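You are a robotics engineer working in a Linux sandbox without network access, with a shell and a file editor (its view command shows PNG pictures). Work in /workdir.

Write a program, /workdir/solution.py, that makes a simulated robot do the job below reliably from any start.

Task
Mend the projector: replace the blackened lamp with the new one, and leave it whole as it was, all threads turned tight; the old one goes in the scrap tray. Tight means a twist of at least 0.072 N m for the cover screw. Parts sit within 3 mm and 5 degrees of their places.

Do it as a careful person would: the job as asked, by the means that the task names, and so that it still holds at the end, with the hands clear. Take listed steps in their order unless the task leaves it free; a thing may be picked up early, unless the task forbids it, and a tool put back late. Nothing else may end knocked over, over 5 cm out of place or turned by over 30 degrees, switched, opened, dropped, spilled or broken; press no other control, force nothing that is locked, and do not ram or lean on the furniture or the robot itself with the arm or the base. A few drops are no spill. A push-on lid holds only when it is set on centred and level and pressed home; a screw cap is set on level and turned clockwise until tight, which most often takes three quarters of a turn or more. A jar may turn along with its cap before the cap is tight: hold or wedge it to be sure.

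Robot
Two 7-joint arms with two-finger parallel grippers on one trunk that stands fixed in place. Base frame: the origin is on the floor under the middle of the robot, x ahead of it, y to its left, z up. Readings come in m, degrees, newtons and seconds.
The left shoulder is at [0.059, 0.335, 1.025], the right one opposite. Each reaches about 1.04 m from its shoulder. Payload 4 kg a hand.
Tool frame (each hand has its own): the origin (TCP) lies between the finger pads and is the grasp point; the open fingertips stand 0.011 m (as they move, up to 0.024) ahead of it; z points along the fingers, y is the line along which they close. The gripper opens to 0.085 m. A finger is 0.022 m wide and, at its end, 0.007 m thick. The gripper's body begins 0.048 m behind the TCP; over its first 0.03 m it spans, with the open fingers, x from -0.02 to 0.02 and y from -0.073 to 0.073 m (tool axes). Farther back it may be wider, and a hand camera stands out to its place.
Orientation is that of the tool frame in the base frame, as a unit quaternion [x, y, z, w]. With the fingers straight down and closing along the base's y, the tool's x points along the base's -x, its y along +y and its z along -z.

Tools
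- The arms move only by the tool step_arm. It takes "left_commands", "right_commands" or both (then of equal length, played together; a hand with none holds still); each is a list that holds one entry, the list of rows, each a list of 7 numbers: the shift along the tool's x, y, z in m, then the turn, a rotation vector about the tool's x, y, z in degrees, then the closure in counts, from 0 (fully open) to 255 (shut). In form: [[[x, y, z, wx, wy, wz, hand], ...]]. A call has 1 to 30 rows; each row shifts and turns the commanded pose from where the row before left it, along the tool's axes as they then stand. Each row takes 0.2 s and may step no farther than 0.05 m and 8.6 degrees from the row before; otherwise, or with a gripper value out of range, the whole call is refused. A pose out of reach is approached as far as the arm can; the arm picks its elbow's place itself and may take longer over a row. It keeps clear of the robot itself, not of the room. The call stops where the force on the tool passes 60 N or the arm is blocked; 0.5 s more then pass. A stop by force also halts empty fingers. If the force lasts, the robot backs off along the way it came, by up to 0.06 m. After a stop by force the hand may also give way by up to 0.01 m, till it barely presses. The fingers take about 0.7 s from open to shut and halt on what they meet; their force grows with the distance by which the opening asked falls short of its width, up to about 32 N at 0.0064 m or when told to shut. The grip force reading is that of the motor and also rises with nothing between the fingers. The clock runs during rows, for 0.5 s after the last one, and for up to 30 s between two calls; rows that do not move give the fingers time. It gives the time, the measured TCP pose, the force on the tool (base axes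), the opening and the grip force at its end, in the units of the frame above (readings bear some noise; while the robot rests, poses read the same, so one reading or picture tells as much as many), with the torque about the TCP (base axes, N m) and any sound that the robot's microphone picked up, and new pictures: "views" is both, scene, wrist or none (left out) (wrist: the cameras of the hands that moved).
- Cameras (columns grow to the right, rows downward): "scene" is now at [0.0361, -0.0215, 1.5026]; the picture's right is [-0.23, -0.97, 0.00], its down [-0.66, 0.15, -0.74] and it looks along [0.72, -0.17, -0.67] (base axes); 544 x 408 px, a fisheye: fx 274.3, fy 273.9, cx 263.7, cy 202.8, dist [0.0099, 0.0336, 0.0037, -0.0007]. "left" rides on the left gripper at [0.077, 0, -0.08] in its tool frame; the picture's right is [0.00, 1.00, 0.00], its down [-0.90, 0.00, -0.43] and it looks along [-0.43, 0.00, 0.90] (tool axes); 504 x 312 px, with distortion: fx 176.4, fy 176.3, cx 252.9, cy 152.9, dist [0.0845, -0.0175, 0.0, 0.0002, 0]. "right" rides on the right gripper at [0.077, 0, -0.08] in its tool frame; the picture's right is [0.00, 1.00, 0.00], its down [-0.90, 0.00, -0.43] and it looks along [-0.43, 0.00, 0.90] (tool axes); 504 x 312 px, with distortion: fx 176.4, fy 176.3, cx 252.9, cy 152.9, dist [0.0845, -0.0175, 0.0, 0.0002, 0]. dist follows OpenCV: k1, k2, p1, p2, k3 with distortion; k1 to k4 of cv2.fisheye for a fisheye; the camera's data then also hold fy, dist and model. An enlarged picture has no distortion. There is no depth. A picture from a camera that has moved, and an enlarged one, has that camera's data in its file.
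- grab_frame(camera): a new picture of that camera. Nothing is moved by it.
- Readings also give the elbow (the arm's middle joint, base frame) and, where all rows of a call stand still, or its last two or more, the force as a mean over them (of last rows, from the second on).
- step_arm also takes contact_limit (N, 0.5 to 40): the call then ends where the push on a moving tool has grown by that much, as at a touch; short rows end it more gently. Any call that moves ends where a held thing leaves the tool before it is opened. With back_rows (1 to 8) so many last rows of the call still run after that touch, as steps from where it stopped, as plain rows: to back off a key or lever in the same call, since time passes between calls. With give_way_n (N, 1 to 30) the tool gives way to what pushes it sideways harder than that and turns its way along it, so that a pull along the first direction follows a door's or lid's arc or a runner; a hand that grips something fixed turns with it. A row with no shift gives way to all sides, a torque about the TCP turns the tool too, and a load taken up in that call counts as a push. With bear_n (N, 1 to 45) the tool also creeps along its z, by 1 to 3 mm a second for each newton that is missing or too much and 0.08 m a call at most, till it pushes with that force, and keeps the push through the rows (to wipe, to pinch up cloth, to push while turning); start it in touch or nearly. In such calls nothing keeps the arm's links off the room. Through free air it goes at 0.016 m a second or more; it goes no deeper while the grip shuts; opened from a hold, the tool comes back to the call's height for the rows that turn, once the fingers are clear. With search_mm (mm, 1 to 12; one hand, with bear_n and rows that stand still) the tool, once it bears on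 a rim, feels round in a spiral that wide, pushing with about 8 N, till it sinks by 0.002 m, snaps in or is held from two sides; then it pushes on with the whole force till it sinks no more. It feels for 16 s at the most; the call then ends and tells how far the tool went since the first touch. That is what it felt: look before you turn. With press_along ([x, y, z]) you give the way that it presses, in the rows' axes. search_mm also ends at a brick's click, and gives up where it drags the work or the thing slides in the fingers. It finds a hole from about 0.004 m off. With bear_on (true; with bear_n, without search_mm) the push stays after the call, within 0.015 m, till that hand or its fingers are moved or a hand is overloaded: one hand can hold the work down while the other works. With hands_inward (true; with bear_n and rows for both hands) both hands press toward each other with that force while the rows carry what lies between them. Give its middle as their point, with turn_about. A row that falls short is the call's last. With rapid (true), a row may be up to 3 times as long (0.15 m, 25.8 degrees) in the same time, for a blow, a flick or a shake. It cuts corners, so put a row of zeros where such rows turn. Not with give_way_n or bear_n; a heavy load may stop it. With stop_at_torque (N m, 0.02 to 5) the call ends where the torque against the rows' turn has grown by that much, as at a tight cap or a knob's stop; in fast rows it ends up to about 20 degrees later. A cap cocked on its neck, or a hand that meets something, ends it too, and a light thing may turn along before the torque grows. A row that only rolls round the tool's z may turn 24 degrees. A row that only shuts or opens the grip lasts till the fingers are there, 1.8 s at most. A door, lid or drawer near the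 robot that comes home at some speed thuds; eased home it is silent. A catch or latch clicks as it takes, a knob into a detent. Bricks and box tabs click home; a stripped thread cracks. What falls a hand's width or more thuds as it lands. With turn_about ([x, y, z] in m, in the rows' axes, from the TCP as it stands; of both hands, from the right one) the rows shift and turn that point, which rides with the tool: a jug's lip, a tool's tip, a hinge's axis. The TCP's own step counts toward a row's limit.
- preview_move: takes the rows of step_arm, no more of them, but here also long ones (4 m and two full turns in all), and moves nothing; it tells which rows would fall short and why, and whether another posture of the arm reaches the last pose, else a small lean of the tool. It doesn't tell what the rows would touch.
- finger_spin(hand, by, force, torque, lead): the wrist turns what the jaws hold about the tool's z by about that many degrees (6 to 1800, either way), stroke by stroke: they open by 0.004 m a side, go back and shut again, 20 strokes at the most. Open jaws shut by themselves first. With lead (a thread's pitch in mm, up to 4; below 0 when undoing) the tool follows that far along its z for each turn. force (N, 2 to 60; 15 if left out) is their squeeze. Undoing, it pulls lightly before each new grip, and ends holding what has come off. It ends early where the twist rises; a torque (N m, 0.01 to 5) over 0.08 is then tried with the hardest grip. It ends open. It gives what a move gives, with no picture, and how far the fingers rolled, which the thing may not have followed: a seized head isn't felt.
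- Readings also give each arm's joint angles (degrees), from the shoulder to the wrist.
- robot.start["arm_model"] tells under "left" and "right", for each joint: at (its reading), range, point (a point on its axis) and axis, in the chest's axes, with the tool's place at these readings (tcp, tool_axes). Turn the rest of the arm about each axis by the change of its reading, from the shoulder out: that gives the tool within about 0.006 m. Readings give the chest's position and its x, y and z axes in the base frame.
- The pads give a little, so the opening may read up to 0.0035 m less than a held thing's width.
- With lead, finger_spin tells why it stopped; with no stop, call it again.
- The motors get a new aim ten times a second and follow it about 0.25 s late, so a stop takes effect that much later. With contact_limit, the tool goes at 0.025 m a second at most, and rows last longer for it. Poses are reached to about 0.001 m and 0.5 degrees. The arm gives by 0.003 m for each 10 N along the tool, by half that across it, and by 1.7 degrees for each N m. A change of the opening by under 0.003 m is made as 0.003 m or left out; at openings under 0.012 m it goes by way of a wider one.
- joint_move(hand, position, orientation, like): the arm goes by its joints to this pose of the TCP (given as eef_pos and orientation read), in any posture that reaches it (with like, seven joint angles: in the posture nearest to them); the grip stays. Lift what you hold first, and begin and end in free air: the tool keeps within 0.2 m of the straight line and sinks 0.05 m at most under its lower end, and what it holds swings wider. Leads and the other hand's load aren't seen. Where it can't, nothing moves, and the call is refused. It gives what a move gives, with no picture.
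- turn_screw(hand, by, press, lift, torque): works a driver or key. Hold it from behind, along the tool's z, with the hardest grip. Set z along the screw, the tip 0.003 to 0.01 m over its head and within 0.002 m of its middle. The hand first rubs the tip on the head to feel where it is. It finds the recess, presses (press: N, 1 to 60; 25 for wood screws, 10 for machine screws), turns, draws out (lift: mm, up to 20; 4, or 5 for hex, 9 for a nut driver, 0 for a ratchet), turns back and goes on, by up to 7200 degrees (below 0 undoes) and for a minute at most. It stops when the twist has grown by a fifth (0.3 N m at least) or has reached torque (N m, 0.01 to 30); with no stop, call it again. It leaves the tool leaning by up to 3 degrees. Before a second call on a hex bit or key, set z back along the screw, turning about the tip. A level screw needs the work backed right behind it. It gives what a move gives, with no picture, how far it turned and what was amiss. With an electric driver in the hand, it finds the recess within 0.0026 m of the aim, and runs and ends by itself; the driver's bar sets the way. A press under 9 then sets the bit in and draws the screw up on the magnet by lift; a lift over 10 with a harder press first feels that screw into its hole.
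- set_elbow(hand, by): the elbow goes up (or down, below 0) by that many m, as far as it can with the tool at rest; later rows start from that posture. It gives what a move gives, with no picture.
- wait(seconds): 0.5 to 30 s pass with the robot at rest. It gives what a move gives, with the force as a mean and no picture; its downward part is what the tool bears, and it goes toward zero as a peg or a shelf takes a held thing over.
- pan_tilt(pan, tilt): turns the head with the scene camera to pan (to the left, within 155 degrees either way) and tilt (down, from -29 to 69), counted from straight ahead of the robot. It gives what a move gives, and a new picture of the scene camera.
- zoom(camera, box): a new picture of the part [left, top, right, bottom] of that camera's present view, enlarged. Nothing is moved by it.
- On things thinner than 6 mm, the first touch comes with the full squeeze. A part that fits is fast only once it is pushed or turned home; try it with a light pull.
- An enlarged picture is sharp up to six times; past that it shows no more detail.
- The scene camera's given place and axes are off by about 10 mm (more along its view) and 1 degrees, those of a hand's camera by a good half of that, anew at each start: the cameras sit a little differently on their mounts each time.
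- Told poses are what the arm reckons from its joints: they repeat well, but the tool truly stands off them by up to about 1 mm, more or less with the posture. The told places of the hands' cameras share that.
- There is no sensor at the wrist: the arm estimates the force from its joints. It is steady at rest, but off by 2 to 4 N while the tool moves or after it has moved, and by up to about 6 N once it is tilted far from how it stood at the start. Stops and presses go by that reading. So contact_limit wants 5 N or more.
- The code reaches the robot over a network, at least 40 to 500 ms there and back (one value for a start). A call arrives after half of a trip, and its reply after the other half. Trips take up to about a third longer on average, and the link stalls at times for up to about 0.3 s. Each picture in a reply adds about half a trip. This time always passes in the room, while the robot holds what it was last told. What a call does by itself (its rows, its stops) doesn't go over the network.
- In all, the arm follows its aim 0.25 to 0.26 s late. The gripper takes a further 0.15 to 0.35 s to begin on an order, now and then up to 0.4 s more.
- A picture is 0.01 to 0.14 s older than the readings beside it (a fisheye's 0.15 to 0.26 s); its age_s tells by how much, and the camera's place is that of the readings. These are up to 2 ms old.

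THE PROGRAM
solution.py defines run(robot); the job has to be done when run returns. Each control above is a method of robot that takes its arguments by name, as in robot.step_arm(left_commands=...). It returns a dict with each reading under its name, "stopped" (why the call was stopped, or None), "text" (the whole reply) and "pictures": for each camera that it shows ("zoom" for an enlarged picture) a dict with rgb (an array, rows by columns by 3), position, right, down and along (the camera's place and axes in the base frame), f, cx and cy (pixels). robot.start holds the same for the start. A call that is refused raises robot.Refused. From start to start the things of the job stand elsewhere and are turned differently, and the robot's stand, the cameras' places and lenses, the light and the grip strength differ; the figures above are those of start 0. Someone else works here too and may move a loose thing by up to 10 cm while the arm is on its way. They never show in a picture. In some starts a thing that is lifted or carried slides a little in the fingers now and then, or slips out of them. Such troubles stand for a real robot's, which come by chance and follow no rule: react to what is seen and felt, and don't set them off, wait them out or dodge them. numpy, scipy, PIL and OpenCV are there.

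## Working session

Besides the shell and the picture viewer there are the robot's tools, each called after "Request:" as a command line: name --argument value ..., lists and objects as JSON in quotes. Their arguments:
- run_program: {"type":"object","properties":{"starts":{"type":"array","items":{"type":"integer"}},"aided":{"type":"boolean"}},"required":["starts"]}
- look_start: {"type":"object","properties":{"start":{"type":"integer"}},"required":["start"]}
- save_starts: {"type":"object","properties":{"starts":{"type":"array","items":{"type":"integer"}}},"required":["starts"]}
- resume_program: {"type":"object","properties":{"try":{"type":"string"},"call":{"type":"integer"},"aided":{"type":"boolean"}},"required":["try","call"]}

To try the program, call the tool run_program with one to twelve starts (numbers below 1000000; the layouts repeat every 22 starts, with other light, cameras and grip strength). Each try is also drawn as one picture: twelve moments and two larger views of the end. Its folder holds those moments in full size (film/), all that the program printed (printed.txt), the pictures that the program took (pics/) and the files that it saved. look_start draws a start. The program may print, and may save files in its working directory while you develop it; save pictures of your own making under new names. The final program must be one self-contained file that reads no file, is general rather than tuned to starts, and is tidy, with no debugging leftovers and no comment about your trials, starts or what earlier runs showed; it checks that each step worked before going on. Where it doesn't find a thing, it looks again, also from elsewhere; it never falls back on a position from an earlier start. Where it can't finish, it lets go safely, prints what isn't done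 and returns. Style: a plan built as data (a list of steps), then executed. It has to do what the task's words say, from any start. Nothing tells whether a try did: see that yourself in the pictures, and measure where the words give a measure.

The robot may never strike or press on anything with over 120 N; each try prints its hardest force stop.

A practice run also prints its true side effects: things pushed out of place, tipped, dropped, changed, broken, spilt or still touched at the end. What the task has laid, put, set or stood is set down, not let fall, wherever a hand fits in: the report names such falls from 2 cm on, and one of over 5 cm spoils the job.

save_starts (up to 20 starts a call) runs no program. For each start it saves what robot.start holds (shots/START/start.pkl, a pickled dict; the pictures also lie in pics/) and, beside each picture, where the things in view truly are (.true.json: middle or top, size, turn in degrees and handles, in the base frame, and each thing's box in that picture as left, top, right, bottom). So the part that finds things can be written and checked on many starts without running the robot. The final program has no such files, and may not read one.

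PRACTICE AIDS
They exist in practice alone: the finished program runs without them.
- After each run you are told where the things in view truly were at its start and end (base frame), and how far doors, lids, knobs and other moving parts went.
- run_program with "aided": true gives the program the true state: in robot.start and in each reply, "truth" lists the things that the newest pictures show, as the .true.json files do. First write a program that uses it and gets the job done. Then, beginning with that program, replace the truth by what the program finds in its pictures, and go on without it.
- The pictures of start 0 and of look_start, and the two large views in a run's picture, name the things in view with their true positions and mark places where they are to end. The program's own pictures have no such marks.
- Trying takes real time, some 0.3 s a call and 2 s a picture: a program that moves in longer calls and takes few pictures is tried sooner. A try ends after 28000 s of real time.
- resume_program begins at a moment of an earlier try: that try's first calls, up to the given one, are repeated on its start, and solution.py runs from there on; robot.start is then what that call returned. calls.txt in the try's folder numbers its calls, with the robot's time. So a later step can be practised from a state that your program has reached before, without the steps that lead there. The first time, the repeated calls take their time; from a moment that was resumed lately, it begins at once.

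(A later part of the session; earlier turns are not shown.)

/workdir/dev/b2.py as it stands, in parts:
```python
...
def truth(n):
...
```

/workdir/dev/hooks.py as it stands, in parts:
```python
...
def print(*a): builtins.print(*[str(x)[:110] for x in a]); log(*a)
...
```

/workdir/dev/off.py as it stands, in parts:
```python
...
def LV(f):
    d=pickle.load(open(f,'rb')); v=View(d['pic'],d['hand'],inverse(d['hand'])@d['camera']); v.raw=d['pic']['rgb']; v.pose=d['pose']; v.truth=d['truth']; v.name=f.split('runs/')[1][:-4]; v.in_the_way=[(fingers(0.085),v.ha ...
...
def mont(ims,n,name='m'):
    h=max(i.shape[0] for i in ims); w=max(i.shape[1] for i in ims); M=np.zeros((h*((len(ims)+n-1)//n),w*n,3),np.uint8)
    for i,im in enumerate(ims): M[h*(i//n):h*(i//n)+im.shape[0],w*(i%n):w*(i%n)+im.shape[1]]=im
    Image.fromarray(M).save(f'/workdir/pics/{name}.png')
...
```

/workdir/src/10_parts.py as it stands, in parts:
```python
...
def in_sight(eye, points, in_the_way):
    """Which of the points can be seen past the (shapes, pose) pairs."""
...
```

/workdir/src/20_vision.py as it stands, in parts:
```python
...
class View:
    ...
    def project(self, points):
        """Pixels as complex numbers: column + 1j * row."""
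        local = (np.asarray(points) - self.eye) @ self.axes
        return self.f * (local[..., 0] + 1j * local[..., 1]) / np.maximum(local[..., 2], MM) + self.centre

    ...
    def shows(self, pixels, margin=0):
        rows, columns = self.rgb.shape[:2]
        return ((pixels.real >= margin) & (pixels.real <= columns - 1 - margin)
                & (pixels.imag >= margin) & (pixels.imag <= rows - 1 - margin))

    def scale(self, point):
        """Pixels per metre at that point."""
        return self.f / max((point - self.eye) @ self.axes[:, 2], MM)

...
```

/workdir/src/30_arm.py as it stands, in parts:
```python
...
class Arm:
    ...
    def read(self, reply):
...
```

```bash
cd /workdir; sed -n 301,600p src/50_job.py; cat src/60_plan.py
```

```text
        if not arm.touch_down(0.045):
            raise Trouble("the screwdriver's tip does not meet the board")
        arm.play(arm.still() * 4, **arm.pressing(force - arm.lift))
        for first in range(0, len(course) - 1, 5):
            sunk = (arm.pose - course[first])[2, 3] * Z
            arm.play(arm.rows(shifted(hand, sunk) for hand in course[first + 1:first + 6]),
                     **arm.pressing(force - arm.lift))
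        arm.grip = swivelled(arm.grip, by)
        arm.move(shifted(arm.pose, 0.03 * Z))

    def driver_is_back(self):
        driver = self.driver
        self.find(driver)
        return driver.home is None or (
            not self.holder(driver) and distance(driver.centre, apply(driver.home, driver.middle)) < 0.025
            and angle_between(driver.pose[:3, 2], driver.home[:3, 2]) < 18)

    def put_driver_back(self):
        """Lay it where it was found; if it has swung in the fingers, one end may have to touch down first."""
        driver, home = self.driver, self.driver.home
        for _ in range(5):
            if self.driver_is_back():
                return
            arm, shaft = self.holder(driver), apply(home, 0.03 * Z)
            places = [turned_about(home, shaft, tilt * unit(np.cross(home[:3, 2], Z))) for tilt in (0, 6, -6, 12, 18)]
            if arm:
                arm.check_grip()
            if self.can_carry(driver, None, places):
                self.carry(driver, None, places)
            elif arm and arm.hold is BY_HANDLE and slant_of(arm.grip) < RESTING_SLANT - 8:
                self.swivel_driver(arm, RESTING_SLANT)
            else:
                let_go_in = TIP_UP if arm and slant_of(arm.grip) > 105 else None
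                self.carry(driver, None, self.halfway_places(driver, driver.stances[0], lambda _: places, let_go_in))
        raise Trouble("the screwdriver does not get back to its place")

    def find_tip(self, arm, screw, heading):
        """Rest the tip on the cover beside the screw to feel its height, and look exactly where it is.
        Tells whether it shows."""
        spot = apply(self.projector.pose, screw.hole.offset[:3, 3] * [1, 0.1, 1])
        arm.move(standing(arm.grip, spot + 0.008 * Z, heading))
        if not arm.touch_down(0.02, 5):
            raise Trouble("the screwdriver's tip does not meet the cover")
        pose = arm.pose @ arm.grip
        pose[2, 3] = spot[2]
        match = self.see(arm, BIT, pose, reach=0.005)
        arm.grip = inverse(arm.pose) @ (match.pose if match.score > FAIR_MATCH else pose)
        arm.move(shifted(arm.pose, 0.01 * Z))
        return match.score > FAIR_MATCH

    def find_recess(self, arm, mouth):
        """Lower the tip on the screw over that mouth, till it sinks in.  Returns the options that keep it pressed."""
        for trial in TRIALS[:1] + TRIALS:
            for height in (0.011, 0.008, 0.006):
                arm.move(arm.bringing(mouth + MM * trial + height * Z))
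            pressing = arm.pressing(10)
            arm.feel_to(arm.bringing(mouth + MM * trial - 0.002 * Z), MM, 5)
            arm.play(arm.still() * 3, **pressing)
            if (arm.pose @ arm.grip)[2, 3] - mouth[2] < IN_THE_RECESS:
                return pressing
            arm.move(shifted(arm.pose, 0.01 * Z))
        raise Trouble("the screwdriver's tip does not find the recess")

    def drive(self, arm, screw, way, lag):
        """Set the upright driver into the screw, and turn it."""
        def plan():
            easiest = arm.bearing_to(self.hole_of(screw)) - angle / 2
            heading = easiest + wrapped(yaw_of(self.projector.pose) + screw.slots + way * (lag - LEAD) - easiest, 90)
            return Option(0, arm, standing(arm.grip, self.hole_of(screw) + 0.025 * Z, heading))

        angle = way * (LEAD + FULL_TURN) - screw.driven
        hand = self.approach(self.projector, plan, lambda option: option.pose).pose
        arm.check_grip()
        if not self.find_tip(arm, screw, bearing(hand[:3, 0])) and slant_of(arm.grip) < -6:
            self.swivel_driver(arm, 0)
            raise Trouble("the screwdriver's handle hides its tip")
        pressing = self.find_recess(arm, self.hole_of(screw))
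        tip = apply(arm.pose, arm.grip[:3, 3])
        arm.play(arm.rows(arc(arm.pose, tip, angle, 2.5)), **pressing)
        arm.play(arm.rows(arc(arm.pose, tip, -way * 5, 2.5)))
        arm.feel_to(shifted(arm.pose, 0.012 * Z), 0.002, 30)
        arm.move(shifted(arm.pose, 0.02 * Z))

    # The screws.

    def see(self, arm, shapes, pose, turns=(0,), reach=0.003):
        """The match for something as small as a screw's head, within reach of the pose."""
        slack = freedom((1, 1, 0), (0, 0, 4 if len(turns) > 1 else 0))
        return locate(arm.look(pose[:3, 3], 0.01), shapes, [pose @ turn(angle * Z) for angle in turns], reach,
                      lambda _: slack)

    def look_into(self, socket, outlook=FROM_ABOVE):
        """Take a hand's camera over the socket, and return the arm."""
        def plan():
            return self.viewpoint(socket.thing, socket.thing.pose, socket.mouth[:3, 3], *outlook)

        return self.approach(socket.thing, plan, lambda option: option.pose).arm

    def check_socket(self, arm, screw):
        """Look whether the screw stands upright in its socket, and exactly where."""
        match = self.see(arm, HEAD_TOP, screw.pose)
        if match.score < CLEAR_MATCH:
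            screw.lost_at, screw.socket, screw.pose = screw.centre, None, None
            raise Trouble("the screw is not in its hole")
        screw.pose = match.pose

    def find_screw(self, screw):
        """A screw that has got lost may have dropped into one of its sockets, or anywhere round about."""
        for socket in (screw.hole, screw.peg):
            if screw.pose is None and not self.holder(screw):
                if level_distance(socket.mouth[:3, 3], screw.lost_at) < 0.03:
                    match = self.see(self.look_into(socket), HEAD_TOP, socket.thing.pose @ socket.places[0])
                    if match.score > CLEAR_MATCH:
                        screw.socket, screw.pose = socket, match.pose
        if screw.pose is None and not self.holder(screw):
            self.search(screw)

    def take_screw(self, screw, anchor, places):
        """Pinch the screw by its head, unless it is in a hand already, and return the arm."""
        def plan():
            return cheapest([self.choose_grasp(screw, screw.pose, anchor, places)],
                            "no hand can take the screw to its place")

        if self.holder(screw):
            return self.holder(screw)
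        socket = screw.socket
        _, arm, grasp, _ = self.approach(socket.thing if socket else screw, plan, lambda at: short_of(at.pose))
        if socket:
            expected = screw.centre
            self.check_socket(arm, screw)
            grasp = shifted(grasp, screw.centre - expected)
        # The height is felt: beside the screw, or on its head where a peg is too narrow for the open fingers.
        felt = HEAD_HEIGHT if socket is screw.peg else -SHANK_LENGTH * (not socket and is_upright(screw.pose))
        arm.open_to(BY_HEAD.opening * (felt <= 0))
        arm.move(shifted(grasp, 0.015 * Z))
        arm.settle(shifted(grasp, 0.009 * Z))
        if not arm.touch_down(0.025) or not arm.is_at(shifted(grasp, felt * Z), 0.003, 3):
            raise Trouble("the fingertips do not come down at the screw")
        higher = (arm.pose - grasp)[2, 3] - felt
        if felt > 0:
            arm.move(shifted(arm.pose, 0.003 * Z))
            arm.open_to(BY_HEAD.opening + 0.002)
        if felt:
            arm.settle(shifted(grasp, (higher + 0.4 * MM) * Z))
        arm.open_to(0)
        if not 0.006 < arm.opening < BY_HEAD.opening - 0.002:
            raise Trouble("the fingers did not get the screw")
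        grasp, grip = arm.pose, screw.grip_in(arm.pose, shifted(screw.pose, higher * Z))
        if socket is screw.hole:
            self.note_table(self.table + higher)
        arm.held, arm.hold, arm.grip = screw, BY_HEAD, shifted(grip, -grip[1, 3] * Y)
        screw.origin, screw.pose, screw.socket = screw.pose, None, None
        if arm.feel_to(shifted(grasp, 0.012 * (Z + screw.origin[:3, 2] * [1, 1, 0])), 0.002, 8):
            arm.held, screw.pose, screw.socket = None, screw.origin, socket
            arm.feel_to(grasp)
            raise HeldFast("the screw is still held fast")
        return arm

    def let_screw_go(self, arm):
        """Open the fingers, and draw back to where the camera sees the place."""
        hand, screw = arm.pose, arm.give_up()
        arm.open_to(BY_HEAD.opening + 0.002)
        arm.feel_to(shifted(hand, 0.01 * Z), 0.002)
        arm.move(short_of(hand))
        arm.open_to(FULL_OPENING)
        return screw

    def insert_screw(self, arm, socket):
        """Lower the held screw into the socket; where it meets the rim, try a little to the side."""
        def plan():
            return cheapest([self.choose_place(arm, arm.held, BY_HEAD, arm.grip, socket.thing, socket.places)],
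                            "no way to bring the screw to its place")

        place = self.approach(socket.thing, plan, lambda option: short_of(option.pose @ inverse(arm.grip))).pose
        mouth = self.see(arm, MOUTH, socket.mouth)
        if mouth.score > SURE_MATCH:
            place = shifted(place, (mouth.pose - socket.mouth)[:3, 3])
        hand = shifted(place @ inverse(arm.grip), (0.009 - socket.rise) * Z)
        arm.move(shifted(hand, 0.006 * Z))
        for trial in TRIALS:
            arm.settle(shifted(hand, MM * apply(turn(bearing(hand[:3, 0]) * Z), trial)))
            arm.touch_down(0.018)
            if arm.height_over(place) + socket.rise < 0.0044:
                break
            arm.move(shifted(arm.pose, 0.004 * Z))
        else:
            raise Trouble("the screw does not go into its hole")
        self.let_screw_go(arm).socket = socket
        self.confirm(arm, socket.thing)

    def lay_screw(self, screw):
        """Lay the screw down anew, so that the next grip can stand it in its peg."""
        goals = [self.pegs.pose @ place for place in screw.peg.places]
        on_its_head = screw.is_round(screw.origin if self.holder(screw) else screw.pose)
        places = self.halfway_places(screw, screw.ON_ITS_SIDE, lambda _: goals, screw.TOPPLING if on_its_head else None)
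        if not self.can_carry(screw, None, places):
            places = self.free_places(screw, screw.ON_ITS_HEAD if on_its_head else screw.ON_ITS_SIDE, EVERY_WAY)
        arm = self.take_screw(screw, None, places)
        place = cheapest([self.choose_place(arm, screw, BY_HEAD, arm.grip, None, places)], "no place for the screw")
        self.go(arm, shifted(place.pose @ inverse(arm.grip), 0.025 * Z))
        if not arm.touch_down(0.05):
            self.bad_spots.append(place.pose[:3, 3])
            raise Trouble("the screw does not rest on the table")
        self.let_screw_go(arm)

    def move_screw(self, screw, goal):
        """Bring the screw into the goal socket.  One that has fallen over is first stood in its peg."""
        for _ in range(6):
            self.find_screw(screw)
            if screw.socket is goal:
                return
            socket = goal if is_upright(screw.origin if self.holder(screw) else screw.pose) else screw.peg
            try:
                if screw.socket or self.can_carry(screw, socket.thing, socket.places):
                    self.insert_screw(self.take_screw(screw, socket.thing, socket.places), socket)
                    self.check_socket(self.at_work, screw)
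                else:
                    self.lay_screw(screw)
            except Trouble:
                if screw.pose is not None and not screw.socket and screw.clarity < SURE_MATCH:
                    self.false_screws.append(screw.pose)
                    screw.pose = None
                raise
        raise Trouble("the screw cannot be stood up")

    def slots_of(self, screw):
        """Look into the screw's head, aslant if it glares from above, and return the bearing of its slots."""
        matches = []
        for outlook in (FROM_ABOVE, *ASLANT):
            if best(matches).score < CLEAR_MATCH:
                arm = self.look_into(screw.hole, outlook)
                head = self.see(arm, HEAD_TOP, screw.hole.mouth).pose
                matches.append(self.see(arm, CROSS, head, range(0, 90, 6), 0.0005))
        if best(matches).score < FAIR_MATCH:
            raise Trouble("the slots of the screw cannot be made out")
        return yaw_of(inverse(self.projector.pose) @ best(matches).pose)

    def is_driven(self, screw, way):
        """Look how far the screw has been turned since the fingers last spun it, and tell whether that is enough."""
        if way * screw.driven < ENOUGH_TURN:
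            before, screw.slots = screw.slots, self.slots_of(screw)
            if before is not None:
                screw.driven += way * (wrapped(way * (screw.slots - before) - 30, 90) + 30)
        return way * screw.driven >= ENOUGH_TURN

    def spin(self, screw, way, strokes, angle=STROKE):
        """Turn the screw with the fingertips.  Returns its height over its seat, and whether they kept hold of it."""
        def plan():
            hole, options = self.hole_of(screw), []
            for arm, tilt in product(self.arms, np.arange(0, 12, 0.5)):
                hand = pointing(arm.bearing_to(hole), tilt, 180)
                hand = shifted(hand, hole - fingertips_ahead(0) * hand[:3, 2])
                options.append(Option(arm.strain(hand) + arm.strain(shifted(hand, 0.012 * Z)) + 5 * tilt, arm, hand))
            return cheapest(options, "no hand reaches the screw")

        def feel(pose):
            """The height at which the shut fingertips touch something near the pose."""
            arm.open_to(0)
            arm.move(shifted(pose, 0.013 * Z))
            if not arm.touch_down(0.025):
                raise Trouble("the cover is not where it was seen")
            touched = arm.pose[2, 3]
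            arm.move(shifted(pose, 0.013 * Z))
            return touched

        _, arm, hand, _ = self.approach(self.projector, plan, lambda at: at.arm.drawn_in(shifted(at.pose, 0.035 * Z)))
        top = feel(shifted(hand, 0.021 * unit(apply(self.projector.pose, COVER_TOP * Z) - self.hole_of(screw))))
        if abs(top - hand[2, 3]) > 0.003:
            raise Trouble("the cover is not at the height where it was seen")
        arm.move(shifted(hand, 0.013 * Z))
        screw.slots, screw.driven = None, 0
        over_cover = 0.0009 - 0.005 * np.hypot(*hand[:2, 2])
        grasp = shifted(hand, (top + over_cover - hand[2, 3]) * Z) @ turn(way * angle / 2 * Z)
        arm.open_to(0.017)
        arm.roll_to(grasp, way)
        arm.feel_to(shifted(grasp, MM * Z), 0.002)
        arm.settle(grasp)
        for _ in range(strokes):
            arm.open_to(0)
            if arm.opening > 0.003:
                arm.roll_to(grasp @ turn(-way * angle * Z), -way)
            kept_hold = arm.opening > 0.003
            arm.open_to(0.017)
            arm.roll_to(grasp, way)
            if not kept_hold:
                break
        arm.move(shifted(grasp, 0.012 * Z))
        arm.roll_to(hand, -way)
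        height = feel(hand) - top - SEATED_HEIGHT
        arm.move(arm.drawn_in(shifted(hand, 0.035 * Z)))
        arm.open_to(FULL_OPENING)
        return height, kept_hold


# ---------------------------------------------------------------------------------------------------- the plan

Step = namedtuple("Step", "task action arguments")
ATTEMPTS = 6

PLAN = [
    Step("set up the hand cameras", Job.get_ready, ()),
    Step("find the projector, the scrap tray, the screwdriver, the new lamp and the pegs", Job.survey, ()),
    Step("slide the projector within reach", Job.bring_projector_near, ()),
    Step("stand the new lamp within reach", Job.stand_ready, ("new_lamp",)),
    Step("break the cover screws loose", Job.drive_screws, (LOOSEN,)),
    Step("lay the screwdriver down", Job.put_driver_back, ()),
    Step("undo the first screw", Job.undo_screw, (0,)),
    Step("stand the first screw in its peg", Job.park_screw, (0,)),
    Step("undo the second screw", Job.undo_screw, (1,)),
    Step("stand the second screw in its peg", Job.park_screw, (1,)),
    Step("take the cover off", Job.set_aside, ("cover",)),
    Step("take the heat shield off", Job.set_aside, ("shield",)),
    Step("put the blackened lamp in the scrap tray", Job.scrap_old_lamp, ()),
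    Step("fit the new lamp", Job.fit_part, ("new_lamp",)),
    Step("put the heat shield back", Job.fit_part, ("shield",)),
    Step("put the cover back", Job.fit_part, ("cover",)),
    Step("put the first screw back and run it in", Job.run_screw_in, (0,)),
    Step("put the second screw back and run it in", Job.run_screw_in, (1,)),
    Step("tighten the cover screws", Job.drive_screws, (TIGHTEN,)),
    Step("put the screwdriver back", Job.put_driver_back, ()),
    Step("slide the projector back to its place", Job.slide_projector_back, ()),
    Step("take the hands clear", Job.withdraw, ()),
]

RETREAT = [
    Step("lift the hands", Job.recover, ()),
    Step("put away what is held", Job.put_away, ()),
    Step("empty the hands", Job.empty_hands, ()),
    Step("take the hands clear", Job.withdraw, ()),
]


def perform(job, step, refused):
    """Carry the step out, beginning it anew after a mishap, and tell whether it got done."""
    trouble = None
    for _ in range(ATTEMPTS):
        try:
            if trouble:
                job.recover()
            step.action(job, *step.arguments)
            return True
        except (Trouble, refused) as mishap:
            trouble = mishap
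    print(f"Could not {step.task}: {trouble}.")
    return False


def run(robot):
    job = Job(robot)
    for number, step in enumerate(PLAN):
        if not perform(job, step, robot.Refused):
            for measure in RETREAT:
                perform(job, measure, robot.Refused)
            print("Not done: " + "; ".join(left.task for left in PLAN[number:-1]) + ".")
            return
    print("The projector is mended.")
```

```bash
cd /workdir; cat dev/hooks.py; cat dev/off.py; cat build.sh resume.sh sum.sh lg.sh; ls runs | tail -30
```

```text
# ======== DEV HOOKS
import builtins, time, os, traceback
from PIL import Image
np.set_printoptions(precision=4,suppress=True,linewidth=200)
T0=time.time(); STATE={'t':0,'truth':{},'n':0,'calls':0,'last':{}}
def log(*a):
    with open('log.txt','a') as f: builtins.print('%5.0f c%d'%(STATE['t'],STATE['calls']),*a,file=f)
def print(*a): builtins.print(*[str(x)[:110] for x in a]); log(*a)
class Proxy:
    def __init__(s,r): s.r=r; s.start=r.start; s.Refused=r.Refused
    def __getattr__(s,n):
        f=getattr(s.r,n)
        def g(**k):
            try: r=f(**k)
            except s.Refused as e: log('    REFUSED',n,str(e)[:150]); raise
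            STATE['calls']+=1; STATE['t']=r.get('t',STATE['t'])
            if 't' in r and 'left_eef_pos' in r: STATE['last']=r
            if r.get('truth'):
                STATE['truth']={}
                for t in r['truth']:
                    if 'centre' in t: STATE['truth'].setdefault(t['name'],[]).append(t)
            if n=='step_arm':
                h='left' if 'left_commands' in k else 'right'
                ex=' | '.join(l for l in r['text'].split('\n') if not l.startswith(('left_','right_','t:','chest','head','right joints','left joints','stopped')))
                o={a:b for a,b in k.items() if 'commands' not in a and a!='press_along'}
                if VERBOSE or STATE.get('more',0)>0 or r['stopped'] or ex.strip() or 'bear_n' in k:
                    log('   ',h,len(k[h+'_commands'][0]),o,r[h+'_eef_pos'],'F',r[h+'_contact_force'],'T',r[h+'_ft_torque'][2],'w',r[h+'_gripper_width'],'g',r[h+'_grip_force'],'j',[round(a) for a in r[h+'_joint angles']],(r['stopped'] or '')[:70],ex[:200])
            if n=='step_arm': STATE['more']=2 if 'bear_n' in k and len(k[h+'_commands'][0])>10 else STATE.get('more',0)-1
            if n=='joint_move': log('    JOINT_MOVE',r[k['hand']+'_joint angles'])
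            if n=='set_elbow': log('    ELBOW',STATE['j'][k['hand']],r[k['hand']+'_joint angles'],r['stopped'])
            if 'left_joint angles' in r: STATE['j']={h:r[h+'_joint angles'] for h in('left','right')}
            if n=='preview_move': log('    preview',r['text'][:120])
            if n=='zoom': STATE['pic']=r['pictures']['zoom']
            return r
        return g
VERBOSE=False
TN={'projector':('projector',(-.0595,0,.0028)),'new lamp':('lamp',(0,0,.0285)),'blackened lamp':('blackened lamp',(0,0,.0285)),'scrap tray':('scrap tray',(0,0,.0125)),'screwdriver':('stubby screwdriver',(-.0028,0,.0477)),'heat shield':('heat shield',(0,0,.033)),'cover':('lamp cover',(0,0,.0358))}
def versus(part,pose):
    if pose is not None and part.name=='pair of pegs' and 'projector board' in STATE['truth']:
        b=STATE['truth']['projector board'][0]; return 'err %s yaw %.1f/%s'%(((pose[:3,3]-apply(frame([*b['centre'][:2],.76])@turn(b['yaw']*Z),[.0722,.085,0]))*1000).round(1),yaw_of(pose),b['yaw'])
    if pose is not None and part.name=='cover screw':
        c=apply(pose,-.00175*Z); return 'tilt %.0f axis %.0f true %s'%(angle_between(pose[:3,2],Z),bearing(pose[:3,2]),[(((c-t['centre'])*1000).round(1).tolist(),t['yaw'],t['tilt']) for t in STATE['truth'].get('cover screw',[]) if t['tilt']>10 or distance(t['centre'],c)<.02])
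    if pose is None or part.name not in TN: return ''
    n,c=TN[part.name]; t=STATE['truth'].get(n)
    if not t: return 'no truth'
    t=t[0]; return 'err %s yaw %.1f/%s tilt %.1f/%s'%(((apply(pose,c)-t['centre'])*1000).round(1),wrapped(yaw_of(pose)),t['yaw'],angle_between(pose[:3,2],Z),t['tilt'])
def keep(view,shapes,pose,tag):
    im=view.raw.copy(); STATE['n']+=1
    if pose is not None:
        for t,_,px,n in outline(view,shapes,pose,5):
            for u in px:
                if abs(u)<3000: cv2.circle(im,(int(round(u.real)),int(round(u.imag))),0,(0,255,0),-1)
    n='v%03d_%s'%(STATE['n'],tag.replace(' ','')); Image.fromarray(im).save(n+'.jpg',quality=90)
    import pickle; pickle.dump(dict(pic=view.pic,hand=view.hand,camera=view.camera,pose=pose,truth=STATE['truth']),open(n+'.pkl','wb')); return n[:4]
_vi=View.__init__
def vi(s,p,h,m): _vi(s,p,h,m); s.raw=p['rgb']; s.pic=p; STATE['view']=s
View.__init__=vi
_loc=locate
def locate(view,shapes,*a):
    m=_loc(view,shapes,*a); STATE['loc']=(view,shapes,m); STATE['locs']=(STATE.get('locs',[])+[STATE['loc']])[-4:]; return m
_fit=fit
def fit(views,*a,**k):
    m=_fit(views,*a,**k); STATE.setdefault('fits',[]).append(m.score); return m
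def wrap(cls,name,after=None,before=None):
    f=getattr(cls,name)
    def g(s,*a,**k):
        if before: before(s,*a)
        r=f(s,*a,**k)
        if after: after(s,r,*a)
        return r
    setattr(cls,name,g)
def a_ex(s,m,arm,part,guess,*a,**k):
    v,sh,_=[l for l in STATE['locs'] if l[2] is m][0]; log('  examine',arm.name,part.name,keep(v,sh,m.pose,part.name),'score %.2f'%m.score,m.pose[:3,3],'d %.2f'%distance(v.eye,m.pose[:3,3]),versus(part,m.pose))
wrap(Bench,'examine',a_ex)
def b_cg(arm): STATE['grip']=arm.grip; STATE['fits']=[]
def a_cg(arm,r):
    v=STATE['view']; D=inverse(STATE['grip'])@arm.grip; p=arm.held
    log('  grip',p.name,keep(v,p.shapes,v.hand@arm.grip,'grip'),'sc %.2f'%max(STATE['fits']),'moved',((arm.grip-STATE['grip'])[:3,3]*1000).round(1),'turn',turn_of(arm.grip@inverse(STATE['grip'])).round(1),'w',arm.opening,'new',versus(p,v.hand@arm.grip))
wrap(Arm,'check_grip',a_cg,b_cg)
wrap(Head,'calibrate',lambda s,r,sh,p:log('  head',keep(STATE['view'],[],None,'head'),(s.mount[:3,3]*1000).round(1),turn_of(s.mount).round(2),'%.2f'%STATE['fits'][-1]))
wrap(Bench,'check_seat',lambda s,r,arm,part:log('  seat',part.name,keep(STATE['view'],part.shapes,part.pose,'seat'),np.round(STATE['fits'][-3:],2),versus(part,part.pose)))
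wrap(Job,'swivel_driver',lambda s,r,arm,sl:log('  swivelled',arm.name,'slant %.1f'%slant_of(arm.grip),'tip',arm.grip[:3,3],'handle',apply(arm.grip,.0775*Z),'w',arm.opening,'g',arm.squeeze))
wrap(Job,'is_driven',lambda s,r,screw,way:log('  DRIVEN',s.screws.index(screw),'%.0f'%screw.driven))
wrap(Job,'ready_driver',lambda s,arm:log('  ready slant %.1f'%slant_of(arm.grip)))
wrap(Arm,'calibrate',lambda s,r:log('  mount',s.name,((inverse(CAMERA_MOUNT)@s.mount)[:3,3]*1000).round(1),turn_of(inverse(CAMERA_MOUNT)@s.mount).round(2),'%.2f'%STATE['fits'][-1]))
_si=sightings
def sightings(views,part,*a):
    t=time.time(); r=_si(views,part,*a); log('  sightings',part.name,'%.1fs'%(time.time()-t),keep(views[-1],part.shapes,r[0].pose if r else None,'wide'),[(round(m.score,2),apply(m.pose,part.middle).round(3).tolist()) for m in r[:3]],versus(part,r[0].pose) if r else ''); return r
def hand(arm,p): return '%s %s tilt %.0f posture %s'%(arm.name,p[:3,3],angle_between(p[:3,2],-Z),np.round(arm.posture(p),3))
_ap=Bench.approach
def ap(s,thing,plan,look):
    def p():
        o=plan(); log('  plan',thing.name,'cost %.1f'%o.cost,hand(o.arm,o.pose if not o.arm.held else o.pose@inverse(o.arm.grip))); return o
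    return _ap(s,thing,p,look)
Bench.approach=ap
wrap(Bench,'take',lambda s,arm,part,*a:log('  taken',part.name,'w',arm.opening,'g',STATE['last'][arm.name+'_grip_force'],'j',STATE['last'][arm.name+'_joint angles']))
wrap(Bench,'free_places',lambda s,r,part,*a:log('  spots',keep(STATE['view'],[],None,'spots'),len(r),list(dict.fromkeys(tuple(apply(p,part.middle)[:2].round(2).tolist()) for p in r))))
wrap(Bench,'push_home',lambda s,r,arm,home,p:log('  home',((arm.pose@arm.grip-home)[:3,3]*1000).round(1)),lambda s,arm,home,p:log('  touched',((arm.pose@arm.grip-home)[:3,3]*1000).round(1),hand(arm,arm.pose)))
def tscrew(job,screw):
    h=job.hole_of(screw); return [(t['yaw'],t['tilt'],t['foot_top_z'][1],((np.array(t['centre'])-h)[:2]*1000).round(1).tolist()) for t in STATE['truth'].get('cover screw',[]) if distance(t['centre'][:2],h[:2])<.02]
def a_sl(s,r,screw):
    v,sh,m=STATE['loc']; log('  slots',s.screws.index(screw),keep(v,sh,m.pose,'slots'),'score %.2f'%m.score,'bearing %.1f'%((r+yaw_of(s.projector.pose))%90),'off',((m.pose[:2,3]-s.hole_of(screw)[:2])*1000).round(1),'true',[t[0]%90 for t in tscrew(s,screw)],tscrew(s,screw))
wrap(Job,'slots_of',a_sl)
wrap(Job,'spin',lambda s,r,screw,way,st,*a:log('  spin',s.screws.index(screw),way,st,a,'height %.1f hold %s'%(r[0]*1000,r[1])))
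def tscrews(at): return [(((np.array(t['centre'])-at)*1000).round(1).tolist(),t['yaw'],t['tilt']) for t in STATE['truth'].get('cover screw',[]) if distance(t['centre'],at)<.03]
def a_sh(s,m,arm,shapes,pose,*a):
    if shapes is CROSS: return
    v,sh,_=STATE['loc']; tag='head' if shapes is HEAD_TOP else 'bit' if shapes is BIT else 'cross' if shapes is CROSS else 'mouth'; log('  '+tag,keep(v,sh,m.pose,tag),'score %.2f'%m.score,'off',((m.pose-pose)[:3,3]*1000).round(1),'true',tscrews(apply(m.pose,-.00175*Z)))
wrap(Job,'see',a_sh)
wrap(Bench,'note_table',None,lambda s,h:log('  table %.4f was %.4f'%(h,s.table)))
wrap(Job,'take_screw',lambda s,arm,*a:log('  pinched w',arm.opening,'g',STATE['last'][arm.name+'_grip_force'],hand(arm,arm.pose)))
_td=Arm.touch_down
def td(arm,*a):
    r=_td(arm,*a); j=STATE['job']
    if isinstance(arm.held,Screw):
        P=arm.pose@arm.grip; log('  screw at',[((P-k.mouth)[:3,3]*1000).round(1).tolist() for k in(arm.held.hole,arm.held.peg) if distance(P[:3,3],k.mouth[:3,3])<.03],'tilt %.1f'%angle_between(P[:3,2],Z))
    return r
Arm.touch_down=td
import pickle,base64,zlib
PARTS=['projector','leaflet','tray','driver','new_lamp','old_lamp','shield','cover','pegs']
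class Pk(pickle.Pickler):
    def persistent_id(s,o):
        j=STATE['job']
        if o is j.arms[0].robot: return 'robot'
        for n in PARTS:
            if o is getattr(j,n): return n
        for i,a in enumerate(j.arms):
            if o is a: return 'arm%d'%i
        for n in list(globals()):
            if n.startswith('BY_') and o is globals()[n]: return n
        for i,c in enumerate(j.screws):
            for k,v in(('',c),('.hole',c.hole),('.peg',c.peg)):
                if o is v: return 'screws[%d]%s'%(i,k)
def snapshot(job,name):
    import io
    d=dict(job={k:v for k,v in vars(job).items() if k not in PARTS+['arms','parts','screws','head']},head=job.head.mount,screws=[{k:v for k,v in vars(s).items() if k in('socket','slots','driven','seated','pose','origin','lost_at')} for s in job.screws],
      arms=[{k:({a:b for a,b in v.items() if a!='rgb'} if k=='lens' else v) for k,v in vars(a).items() if k!='chain'} for a in job.arms],
      parts={n:{k:v for k,v in vars(getattr(job,n)).items() if k in('pose','origin','lost_at','give','home')} for n in PARTS},calls=STATE['calls'],v=1)
    f=io.BytesIO(); Pk(f).dump(d); open('snap_%s_c%d.pkl'%(name,STATE['calls']),'wb').write(f.getvalue())
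def restore(job,blob):
    import io
    class U(pickle.Unpickler):
        def persistent_load(s,n): return job.arms[0].robot if n=='robot' else job.arms[int(n[3])] if n.startswith('arm') else globals()[n] if n.startswith('BY_') else eval('job.'+n,dict(job=job))
    d=U(io.BytesIO(blob)).load(); vars(job).update(d['job']); job.head.mount=d['head']
    for s,v in zip(job.screws,d['screws']): vars(s).update(v)
    for a,v in zip(job.arms,d['arms']): vars(a).update(v)
    for n,v in d['parts'].items(): vars(getattr(job,n)).update(v)
    STATE['calls']=d['calls']
    for c in job.screws:
        if c.socket: c.pose=c.socket.thing.pose@c.socket.places[0]
        elif c.pose is None and not job.holder(c) and d.get('v',0)<1 and globals().get('LOST_IN'): c.lost_at=getattr(c,LOST_IN).mouth[:3,3]
MODEL={'arm_model': {'left': {'at': [-12.52, 21.29, -35.29, 82.82, 12.2, 79.58, 156.92], 'range': [[-175.0, 175.0], [-126.0, 126.0], [-175.0, 175.0], [2.0, 145.0], [-175.0, 175.0], [-117.0, 117.0], [-175.0, 175.0]], 'point': [[0.06, 0.33, -0.1284], [0.0588, 0.3352, 0.0], [0.132, 0.358, 0.196], [0.2043, 0.3688, 0.3934], [0.3908, 0.2824, 0.3577], [0.4866, 0.2414, 0.3389], [0.4869, 0.2407, 0.1715]], 'axis': [[0.0, 0.0, -1.0], [-0.2168, 0.9762, 0.0], [0.3544, 0.0787, 0.9318], [0.3486, 0.9135, -0.2098], [0.9052, -0.3862, -0.1775], [0.3921, 0.9199, -0.0019], [0.0024, -0.003, -1.0]], 'slides': [False, False, False, False, False, False, False], 'tcp': [0.4873, 0.2403, 0.0294], 'tool_axes': [[-1.0, 0.0001, -0.0024], [0.0001, 1.0, -0.0031], [0.0024, -0.003, -1.0]]}, 'right': {'at': [1.68, 16.34, -32.42, 79.4, 8.65, 86.79, 146.54], 'range': [[-175.0, 175.0], [-126.0, 126.0], [-175.0, 175.0], [2.0, 145.0], [-175.0, 175.0], [-117.0, 117.0], [-175.0, 175.0]], 'point': [[0.06, -0.33, -0.1284], [0.0602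, -0.3354, 0.0], [0.1195, -0.34, 0.2019], [0.1752, -0.333, 0.4047], [0.3452, -0.2127, 0.3938], [0.4333, -0.1542, 0.3878], [0.433, -0.154, 0.2203]], 'axis': [[0.0, 0.0, 1.0], [-0.0293, 0.9996, 0.0], [-0.2811, -0.0082, -0.9596], [-0.5389, 0.8287, 0.1508], [-0.8322, -0.5516, 0.0569], [-0.5524, 0.8336, 0.0006], [0.001, 0.0, 1.0]], 'slides': [False, False, False, False, False, False, False], 'tcp': [0.4329, -0.154, 0.0783], 'tool_axes': [[-1.0, -0.0014, 0.001], [-0.0014, 1.0, 0.0], [-0.001, 0.0, -1.0]]}}}
RESUME=None; EXPERIMENT=None
_ji=Job.__init__
def ji(s,robot):
    if RESUME:
        r=robot.pan_tilt(pan=0,tilt=45); r.update(MODEL); r['pictures'].update(left=None,right=None); robot.start=r
    _ji(s,robot); STATE['job']=s
    if RESUME:
        restore(s,zlib.decompress(base64.b64decode(RESUME))); STATE['calls']+=1
        for a in s.arms: a.read(r)
Job.__init__=ji
_run=run
def run(robot):
    global PLAN
    def mk(i,st):
        def act(job,*a):
            log('STEP',i,st.task,'real %.0f'%(time.time()-T0)); snapshot(job,'%02d'%i)
            try: getattr(job,st.action.__name__)(*a)
            except (Trouble,robot.Refused) as e: log('TROUBLE',e,[f.name for f in traceback.extract_tb(e.__traceback__) if f.name!='g'][1:]); snapshot(job,'trouble'); raise
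        return st._replace(action=act)
    PLAN=[mk(i,s) for i,s in enumerate(PLAN) if KEEP(i)]
    try:
        _run(Proxy(robot))
        if EXPERIMENT: EXPERIMENT(STATE['job'])
    except Exception as e: log(traceback.format_exc()); builtins.print('CRASH',repr(e)[:100])
    import resource; log('END real %.0f rss %.0f'%(time.time()-T0,resource.getrusage(resource.RUSAGE_SELF).ru_maxrss/1024))
KEEP=lambda i:True
_sp=specks
def specks(view,size):
    r=_sp(view,size); raw=view.raw; view.raw=raw.copy()
    for m,p in r:
        if m: cv2.circle(view.raw,(int(p.real),int(p.imag)),size+3,(0,255,0)); cv2.putText(view.raw,'%.2f'%m,(int(p.real)+size+3,int(p.imag)),0,.4,(255,255,0))
    tr=[view.project(t['centre']) for t in STATE['truth'].get('cover screw',[]) if t['tilt']>10]
    log('  specks',keep(view,[],None,'specks'),size,[round(float(m),2) for m,p in sorted(r,key=lambda x:-x[0])[:5]],'true',[[round(float(m),2) for m,p in r if abs(p-t)<size] for t in tr if view.shows(t)]); return r

_pl=Arm.play
def pl(arm,rows,**o):
    r=_pl(arm,rows,**o); j=STATE['job']
    if arm.held is j.driver and (o or STATE.get('o')):
        tip=apply(arm.pose,arm.grip[:3,3]); hs=[j.hole_of(c)+HEAD_HEIGHT*Z for c in j.screws]; h=min(hs,key=lambda h:distance(h,tip))
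        if distance(h,tip)<.006: log('      tip',((tip-h)*1000).round(1),'heading %.0f'%bearing(arm.pose[:3,0]))
    STATE['o']=o
    return r
Arm.play=pl
import sys,glob,pickle,time
for f in sorted(glob.glob('/workdir/src/[0123]*.py')): exec(compile(open(f).read(),f,'exec'))
from PIL import Image
np.set_printoptions(precision=4,suppress=True,linewidth=160)
def LV(f):
    d=pickle.load(open(f,'rb')); v=View(d['pic'],d['hand'],inverse(d['hand'])@d['camera']); v.raw=d['pic']['rgb']; v.pose=d['pose']; v.truth=d['truth']; v.name=f.split('runs/')[1][:-4]; v.in_the_way=[(fingers(0.085),v.hand)]; return v
def draw(v,shapes,pose,k=1):
    im=cv2.resize(v.raw,None,fx=k,fy=k,interpolation=cv2.INTER_CUBIC)
    for t,_,px,n in outline(v,shapes,pose,5):
        for u in px:
            if abs(u)<3000: cv2.circle(im,(int(round((u.real+.5)*k-.5)),int(round((u.imag+.5)*k-.5))),0 if k==1 else 1,(0,255,0),-1)
    return im
def crop(v,im,pose,mid,r,k):
    c=(v.project(apply(pose,mid))+.5)*k; r=int(r); im=cv2.copyMakeBorder(im,r,r,r,r,cv2.BORDER_CONSTANT); return im[int(c.imag):int(c.imag)+2*r,int(c.real):int(c.real)+2*r]
def mont(ims,n,name='m'):
    h=max(i.shape[0] for i in ims); w=max(i.shape[1] for i in ims); M=np.zeros((h*((len(ims)+n-1)//n),w*n,3),np.uint8)
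    for i,im in enumerate(ims): M[h*(i//n):h*(i//n)+im.shape[0],w*(i%n):w*(i%n)+im.shape[1]]=im
    Image.fromarray(M).save(f'/workdir/pics/{name}.png')
def true_lamp(v,name='lamp'):
    t=v.truth.get(name)
    if not t: return None
    t=t[0]
    if t['tilt']<10: return frame(np.array(t['centre'])-.0285*Z)
def tune(make,g,views,poses,slack,steps=(.6,.3,.15)):
    g=np.array(g,float)
    def sc(g,poses):
        t=0
        for v,P in zip(views,poses):
            for tint,_,px,n in outline(v,make(g),P,2):
                ok=v.shows(px,2); s=agreement(pick_up_pixels(v.slope(tint,1.2),px),n,tint)[ok]; t+=np.sqrt(np.maximum(s,0)).mean()*ok.sum()**.5 if ok.any() else 0
        return t
    for st in steps:
        poses=[fit([v],make(g),P,slack).pose for v,P in zip(views,poses)]; b=sc(g,poses)
        for _ in range(3):
          for i in range(len(g)):
            for d in(st,-st):
                h=g.copy(); h[i]+=d; s=sc(h,poses)
                if s>b: b,g=s,h; break
    return g,poses
#!/bin/bash
# ./build.sh final | ./build.sh dev ['extra python']
cd /workdir; cat src/*.py > solution.py
if [ "$1" = dev ]; then cat dev/hooks.py >> solution.py; echo -e "$2" >> solution.py; fi
python3 -m py_compile solution.py && wc -l solution.py
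#!/bin/bash
# resume.sh SNAPFILE 'extra python' : dev build that restores the snapshot
cd /workdir; b=$(python3 -c "import zlib,base64,sys;print(base64.b64encode(zlib.compress(open('$1','rb').read())).decode())")
n=$(basename $1 | sed -E 's/snap_0?([0-9]+)_.*/\1/'); case $n in snap*) n=99;; esac
./build.sh dev "RESUME='$b'\nKEEP=lambda i:i>=$n\n$2"
#!/bin/bash
for d in /workdir/runs/$1_start*; do echo "== ${d##*start} driven: $(grep DRIVEN $d/log.txt | awk '$5!=0 {printf "%s ",$5}') $(grep END $d/log.txt)"; grep -E "TROUBLE|CRASH|Traceback" $d/log.txt | tr -d "'" | cut -c1-170; done
#!/bin/bash
# lg.sh RUN START FROMPATTERN [grep -v pattern] [head]
sed -n "/$3/,\$p" /workdir/runs/$1_start$2/log.txt | grep -Ev "${4:-sightings}" | sed -E 's/ stopped in row ([0-9]+) \((left|right) hand\): the force on the tool.*/ TOUCH \1/; s/  +/ /g' | cut -c1-${W:-190} | head -${5:-60}
071_start18
071_start19
071_start20
071_start21
071_start5
072_start1
072_start10
072_start11
072_start13
072_start16
072_start2
072_start3
072_start4
072_start6
072_start7
072_start8
072_start9
073_start6
074_start100
074_start101
074_start102
074_start103
074_start104
074_start105
074_start106
074_start107
074_start108
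074_start109
074_start111
074_start120
```

```bash
cd /workdir; ls runs/*/v*_specks.pkl | awk -F/ '{print $2}' | uniq -c; grep -h specks runs/*/log.txt | grep -v "true \[\]" | awk '{print $NF}' | wc -l; nproc; free -g | head -2; df -h /workdir | tail -1
```

```text
     56 056_start19
      4 057_start19
      4 058_start19
     20 059_start19
      8 060_start19
      8 061_start19
     20 062_start19
     28 063_start11
     16 063_start4
      8 063_start6
      4 071_start5
      8 072_start10
     88 074_start106
94
2
               total        used        free      shared  buff/cache   available
Mem:               3           0           3           0           0           3
/dev/vda        252G   19G   63G  24% /
```

```bash
cd /workdir; cat dev/tour.py | head -40; cat dev/x12.py; cat smoke.sh
```

```text
exec(open('/workdir/dev/off.py').read())
exec(compile(open('/workdir/src/40_bench.py').read(),'b','exec')); exec(compile(open('/workdir/src/50_job.py').read(),'j','exec'))
class Fake:
    start=pickle.load(open('/workdir/shots/0/start.pkl','rb'))
def load_tour(f):
    T=pickle.load(open(f,'rb'))
    for t in T:
        vs=[]
        for d in t['views']:
            v=View(d['pic'],d['hand'],inverse(d['hand'])@d['camera']); v.raw=d['pic']['rgb']; v.in_the_way=[(fingers(0.085),v.hand)]; vs.append(v)
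        t['views']=vs
    truth={}
    for t in T: truth.update(t['truth'])
    return T,truth
def true_proj(truth):
    c=truth['lamp cover'][0]; return frame([*c['centre'][:2],.8072])@turn(c['yaw']*Z)
def load_snap(f):
    import io
    job=Job(Fake); PARTS=['projector','leaflet','tray','driver','new_lamp','old_lamp','shield','cover','pegs']
    class U(pickle.Unpickler):
        def persistent_load(s,n): return Fake if n=='robot' else job.arms[int(n[3])] if n.startswith('arm') else globals()[n] if n.startswith('BY_') else eval('job.'+n,dict(job=job))
    d=U(open(f,'rb')).load(); vars(job).update(d['job']); job.head.mount=d['head']
    for s,v in zip(job.screws,d['screws']): vars(s).update({k:x for k,x in v.items() if k!='hole'})
    for a,v in zip(job.arms,d['arms']): vars(a).update(v)
    for n,v in d['parts'].items(): vars(getattr(job,n)).update(v)
    return job
def EXPERIMENT(job):
    rng=np.random.default_rng(SEED); s=job.screws[WHICH]
    def back():
        def act(job):
            try: job.move_screw(s,s.peg)
            except Trouble as e: log('TROUBLE',e,[f.name for f in traceback.extract_tb(e.__traceback__) if f.name!='g'][1:]); snapshot(job,'trouble'); raise
        return perform(job,Step('back',act,()),job.arms[0].robot.Refused)
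    job.recover(); snapshot(job,'dropped')
    if not back(): return
    for k in range(DROPS):
        log('DROP',k); snapshot(job,'drop')
        try:
            arm=job.take_screw(s,job.projector,s.hole.places); u=rng.uniform(0,1.)
            p=(1-u)*s.peg.mouth[:3,3]+u*s.hole.mouth[:3,3]; p[2]=job.table+.25
            job.go(arm,frame(p,arm.pose[:3,:3]))
            arm.give_up(); arm.closure=180; arm.play([[*(arm.pose[:3,:3].T@[0,.03,0]).round(4).tolist(),0,0,0,180]]*(1+k%3)); arm.read(arm.robot.wait(seconds=2))
        except Trouble as e: log('TROUBLE',e)
        log('DROPPED at',s.lost_at); job.recover(); snapshot(job,'dropped')
        if not back(): log('FAILED'); return
        log('RECOVERED')
#!/bin/bash
mkdir -p /tmp/smoke; cd /tmp/smoke; rm -f *; python3 -m pyflakes /workdir/solution.py 2>/dev/null | grep -i undefined; python3 - <<'PY'
import runpy,pickle
class R:
    start=pickle.load(open('/workdir/shots/0/start.pkl','rb'))
    class Refused(Exception): pass
    def __getattr__(s,n):
        def f(**k): raise SystemExit('smoke ok: first call '+n)
        return f
runpy.run_path('/workdir/solution.py')['run'](R())
PY
```

```bash
cd /workdir; cat > dev/sp1.py <<'EOF'
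exec(open('/workdir/dev/off.py').read())
D=[]
for f in sorted(glob.glob('/workdir/runs/*/v*_specks.pkl')):
    v=LV(f)
    for t in v.truth.get('cover screw',[]):
        c=np.array(t['centre'])
        if t['tilt']>10 or c[2]<0.7575:
            p=v.project(c); size=round(.009*v.scale(c))
            if v.shows(p,size) and in_sight(v.eye,c[None],v.in_the_way)[0]:
                D.append((v,p,size,c,t['tilt']))
print(len(D))
ims=[]
for v,p,size,c,tilt in D:
    r=30; im=cv2.copyMakeBorder(v.raw,r,r,r,r,cv2.BORDER_CONSTANT)[int(p.imag):int(p.imag)+2*r,int(p.real):int(p.real)+2*r]
    im=cv2.resize(im,None,fx=2,fy=2,interpolation=cv2.INTER_CUBIC); cv2.putText(im,v.name[:3]+v.name.split('/')[1][:4]+' %d'%size,(0,10),0,.35,(255,255,0)); ims.append(im)
mont(ims,12)
print(D[0][0].raw.shape)
EOF
python3 dev/sp1.py
```

```text
86
(313, 504, 3)
```

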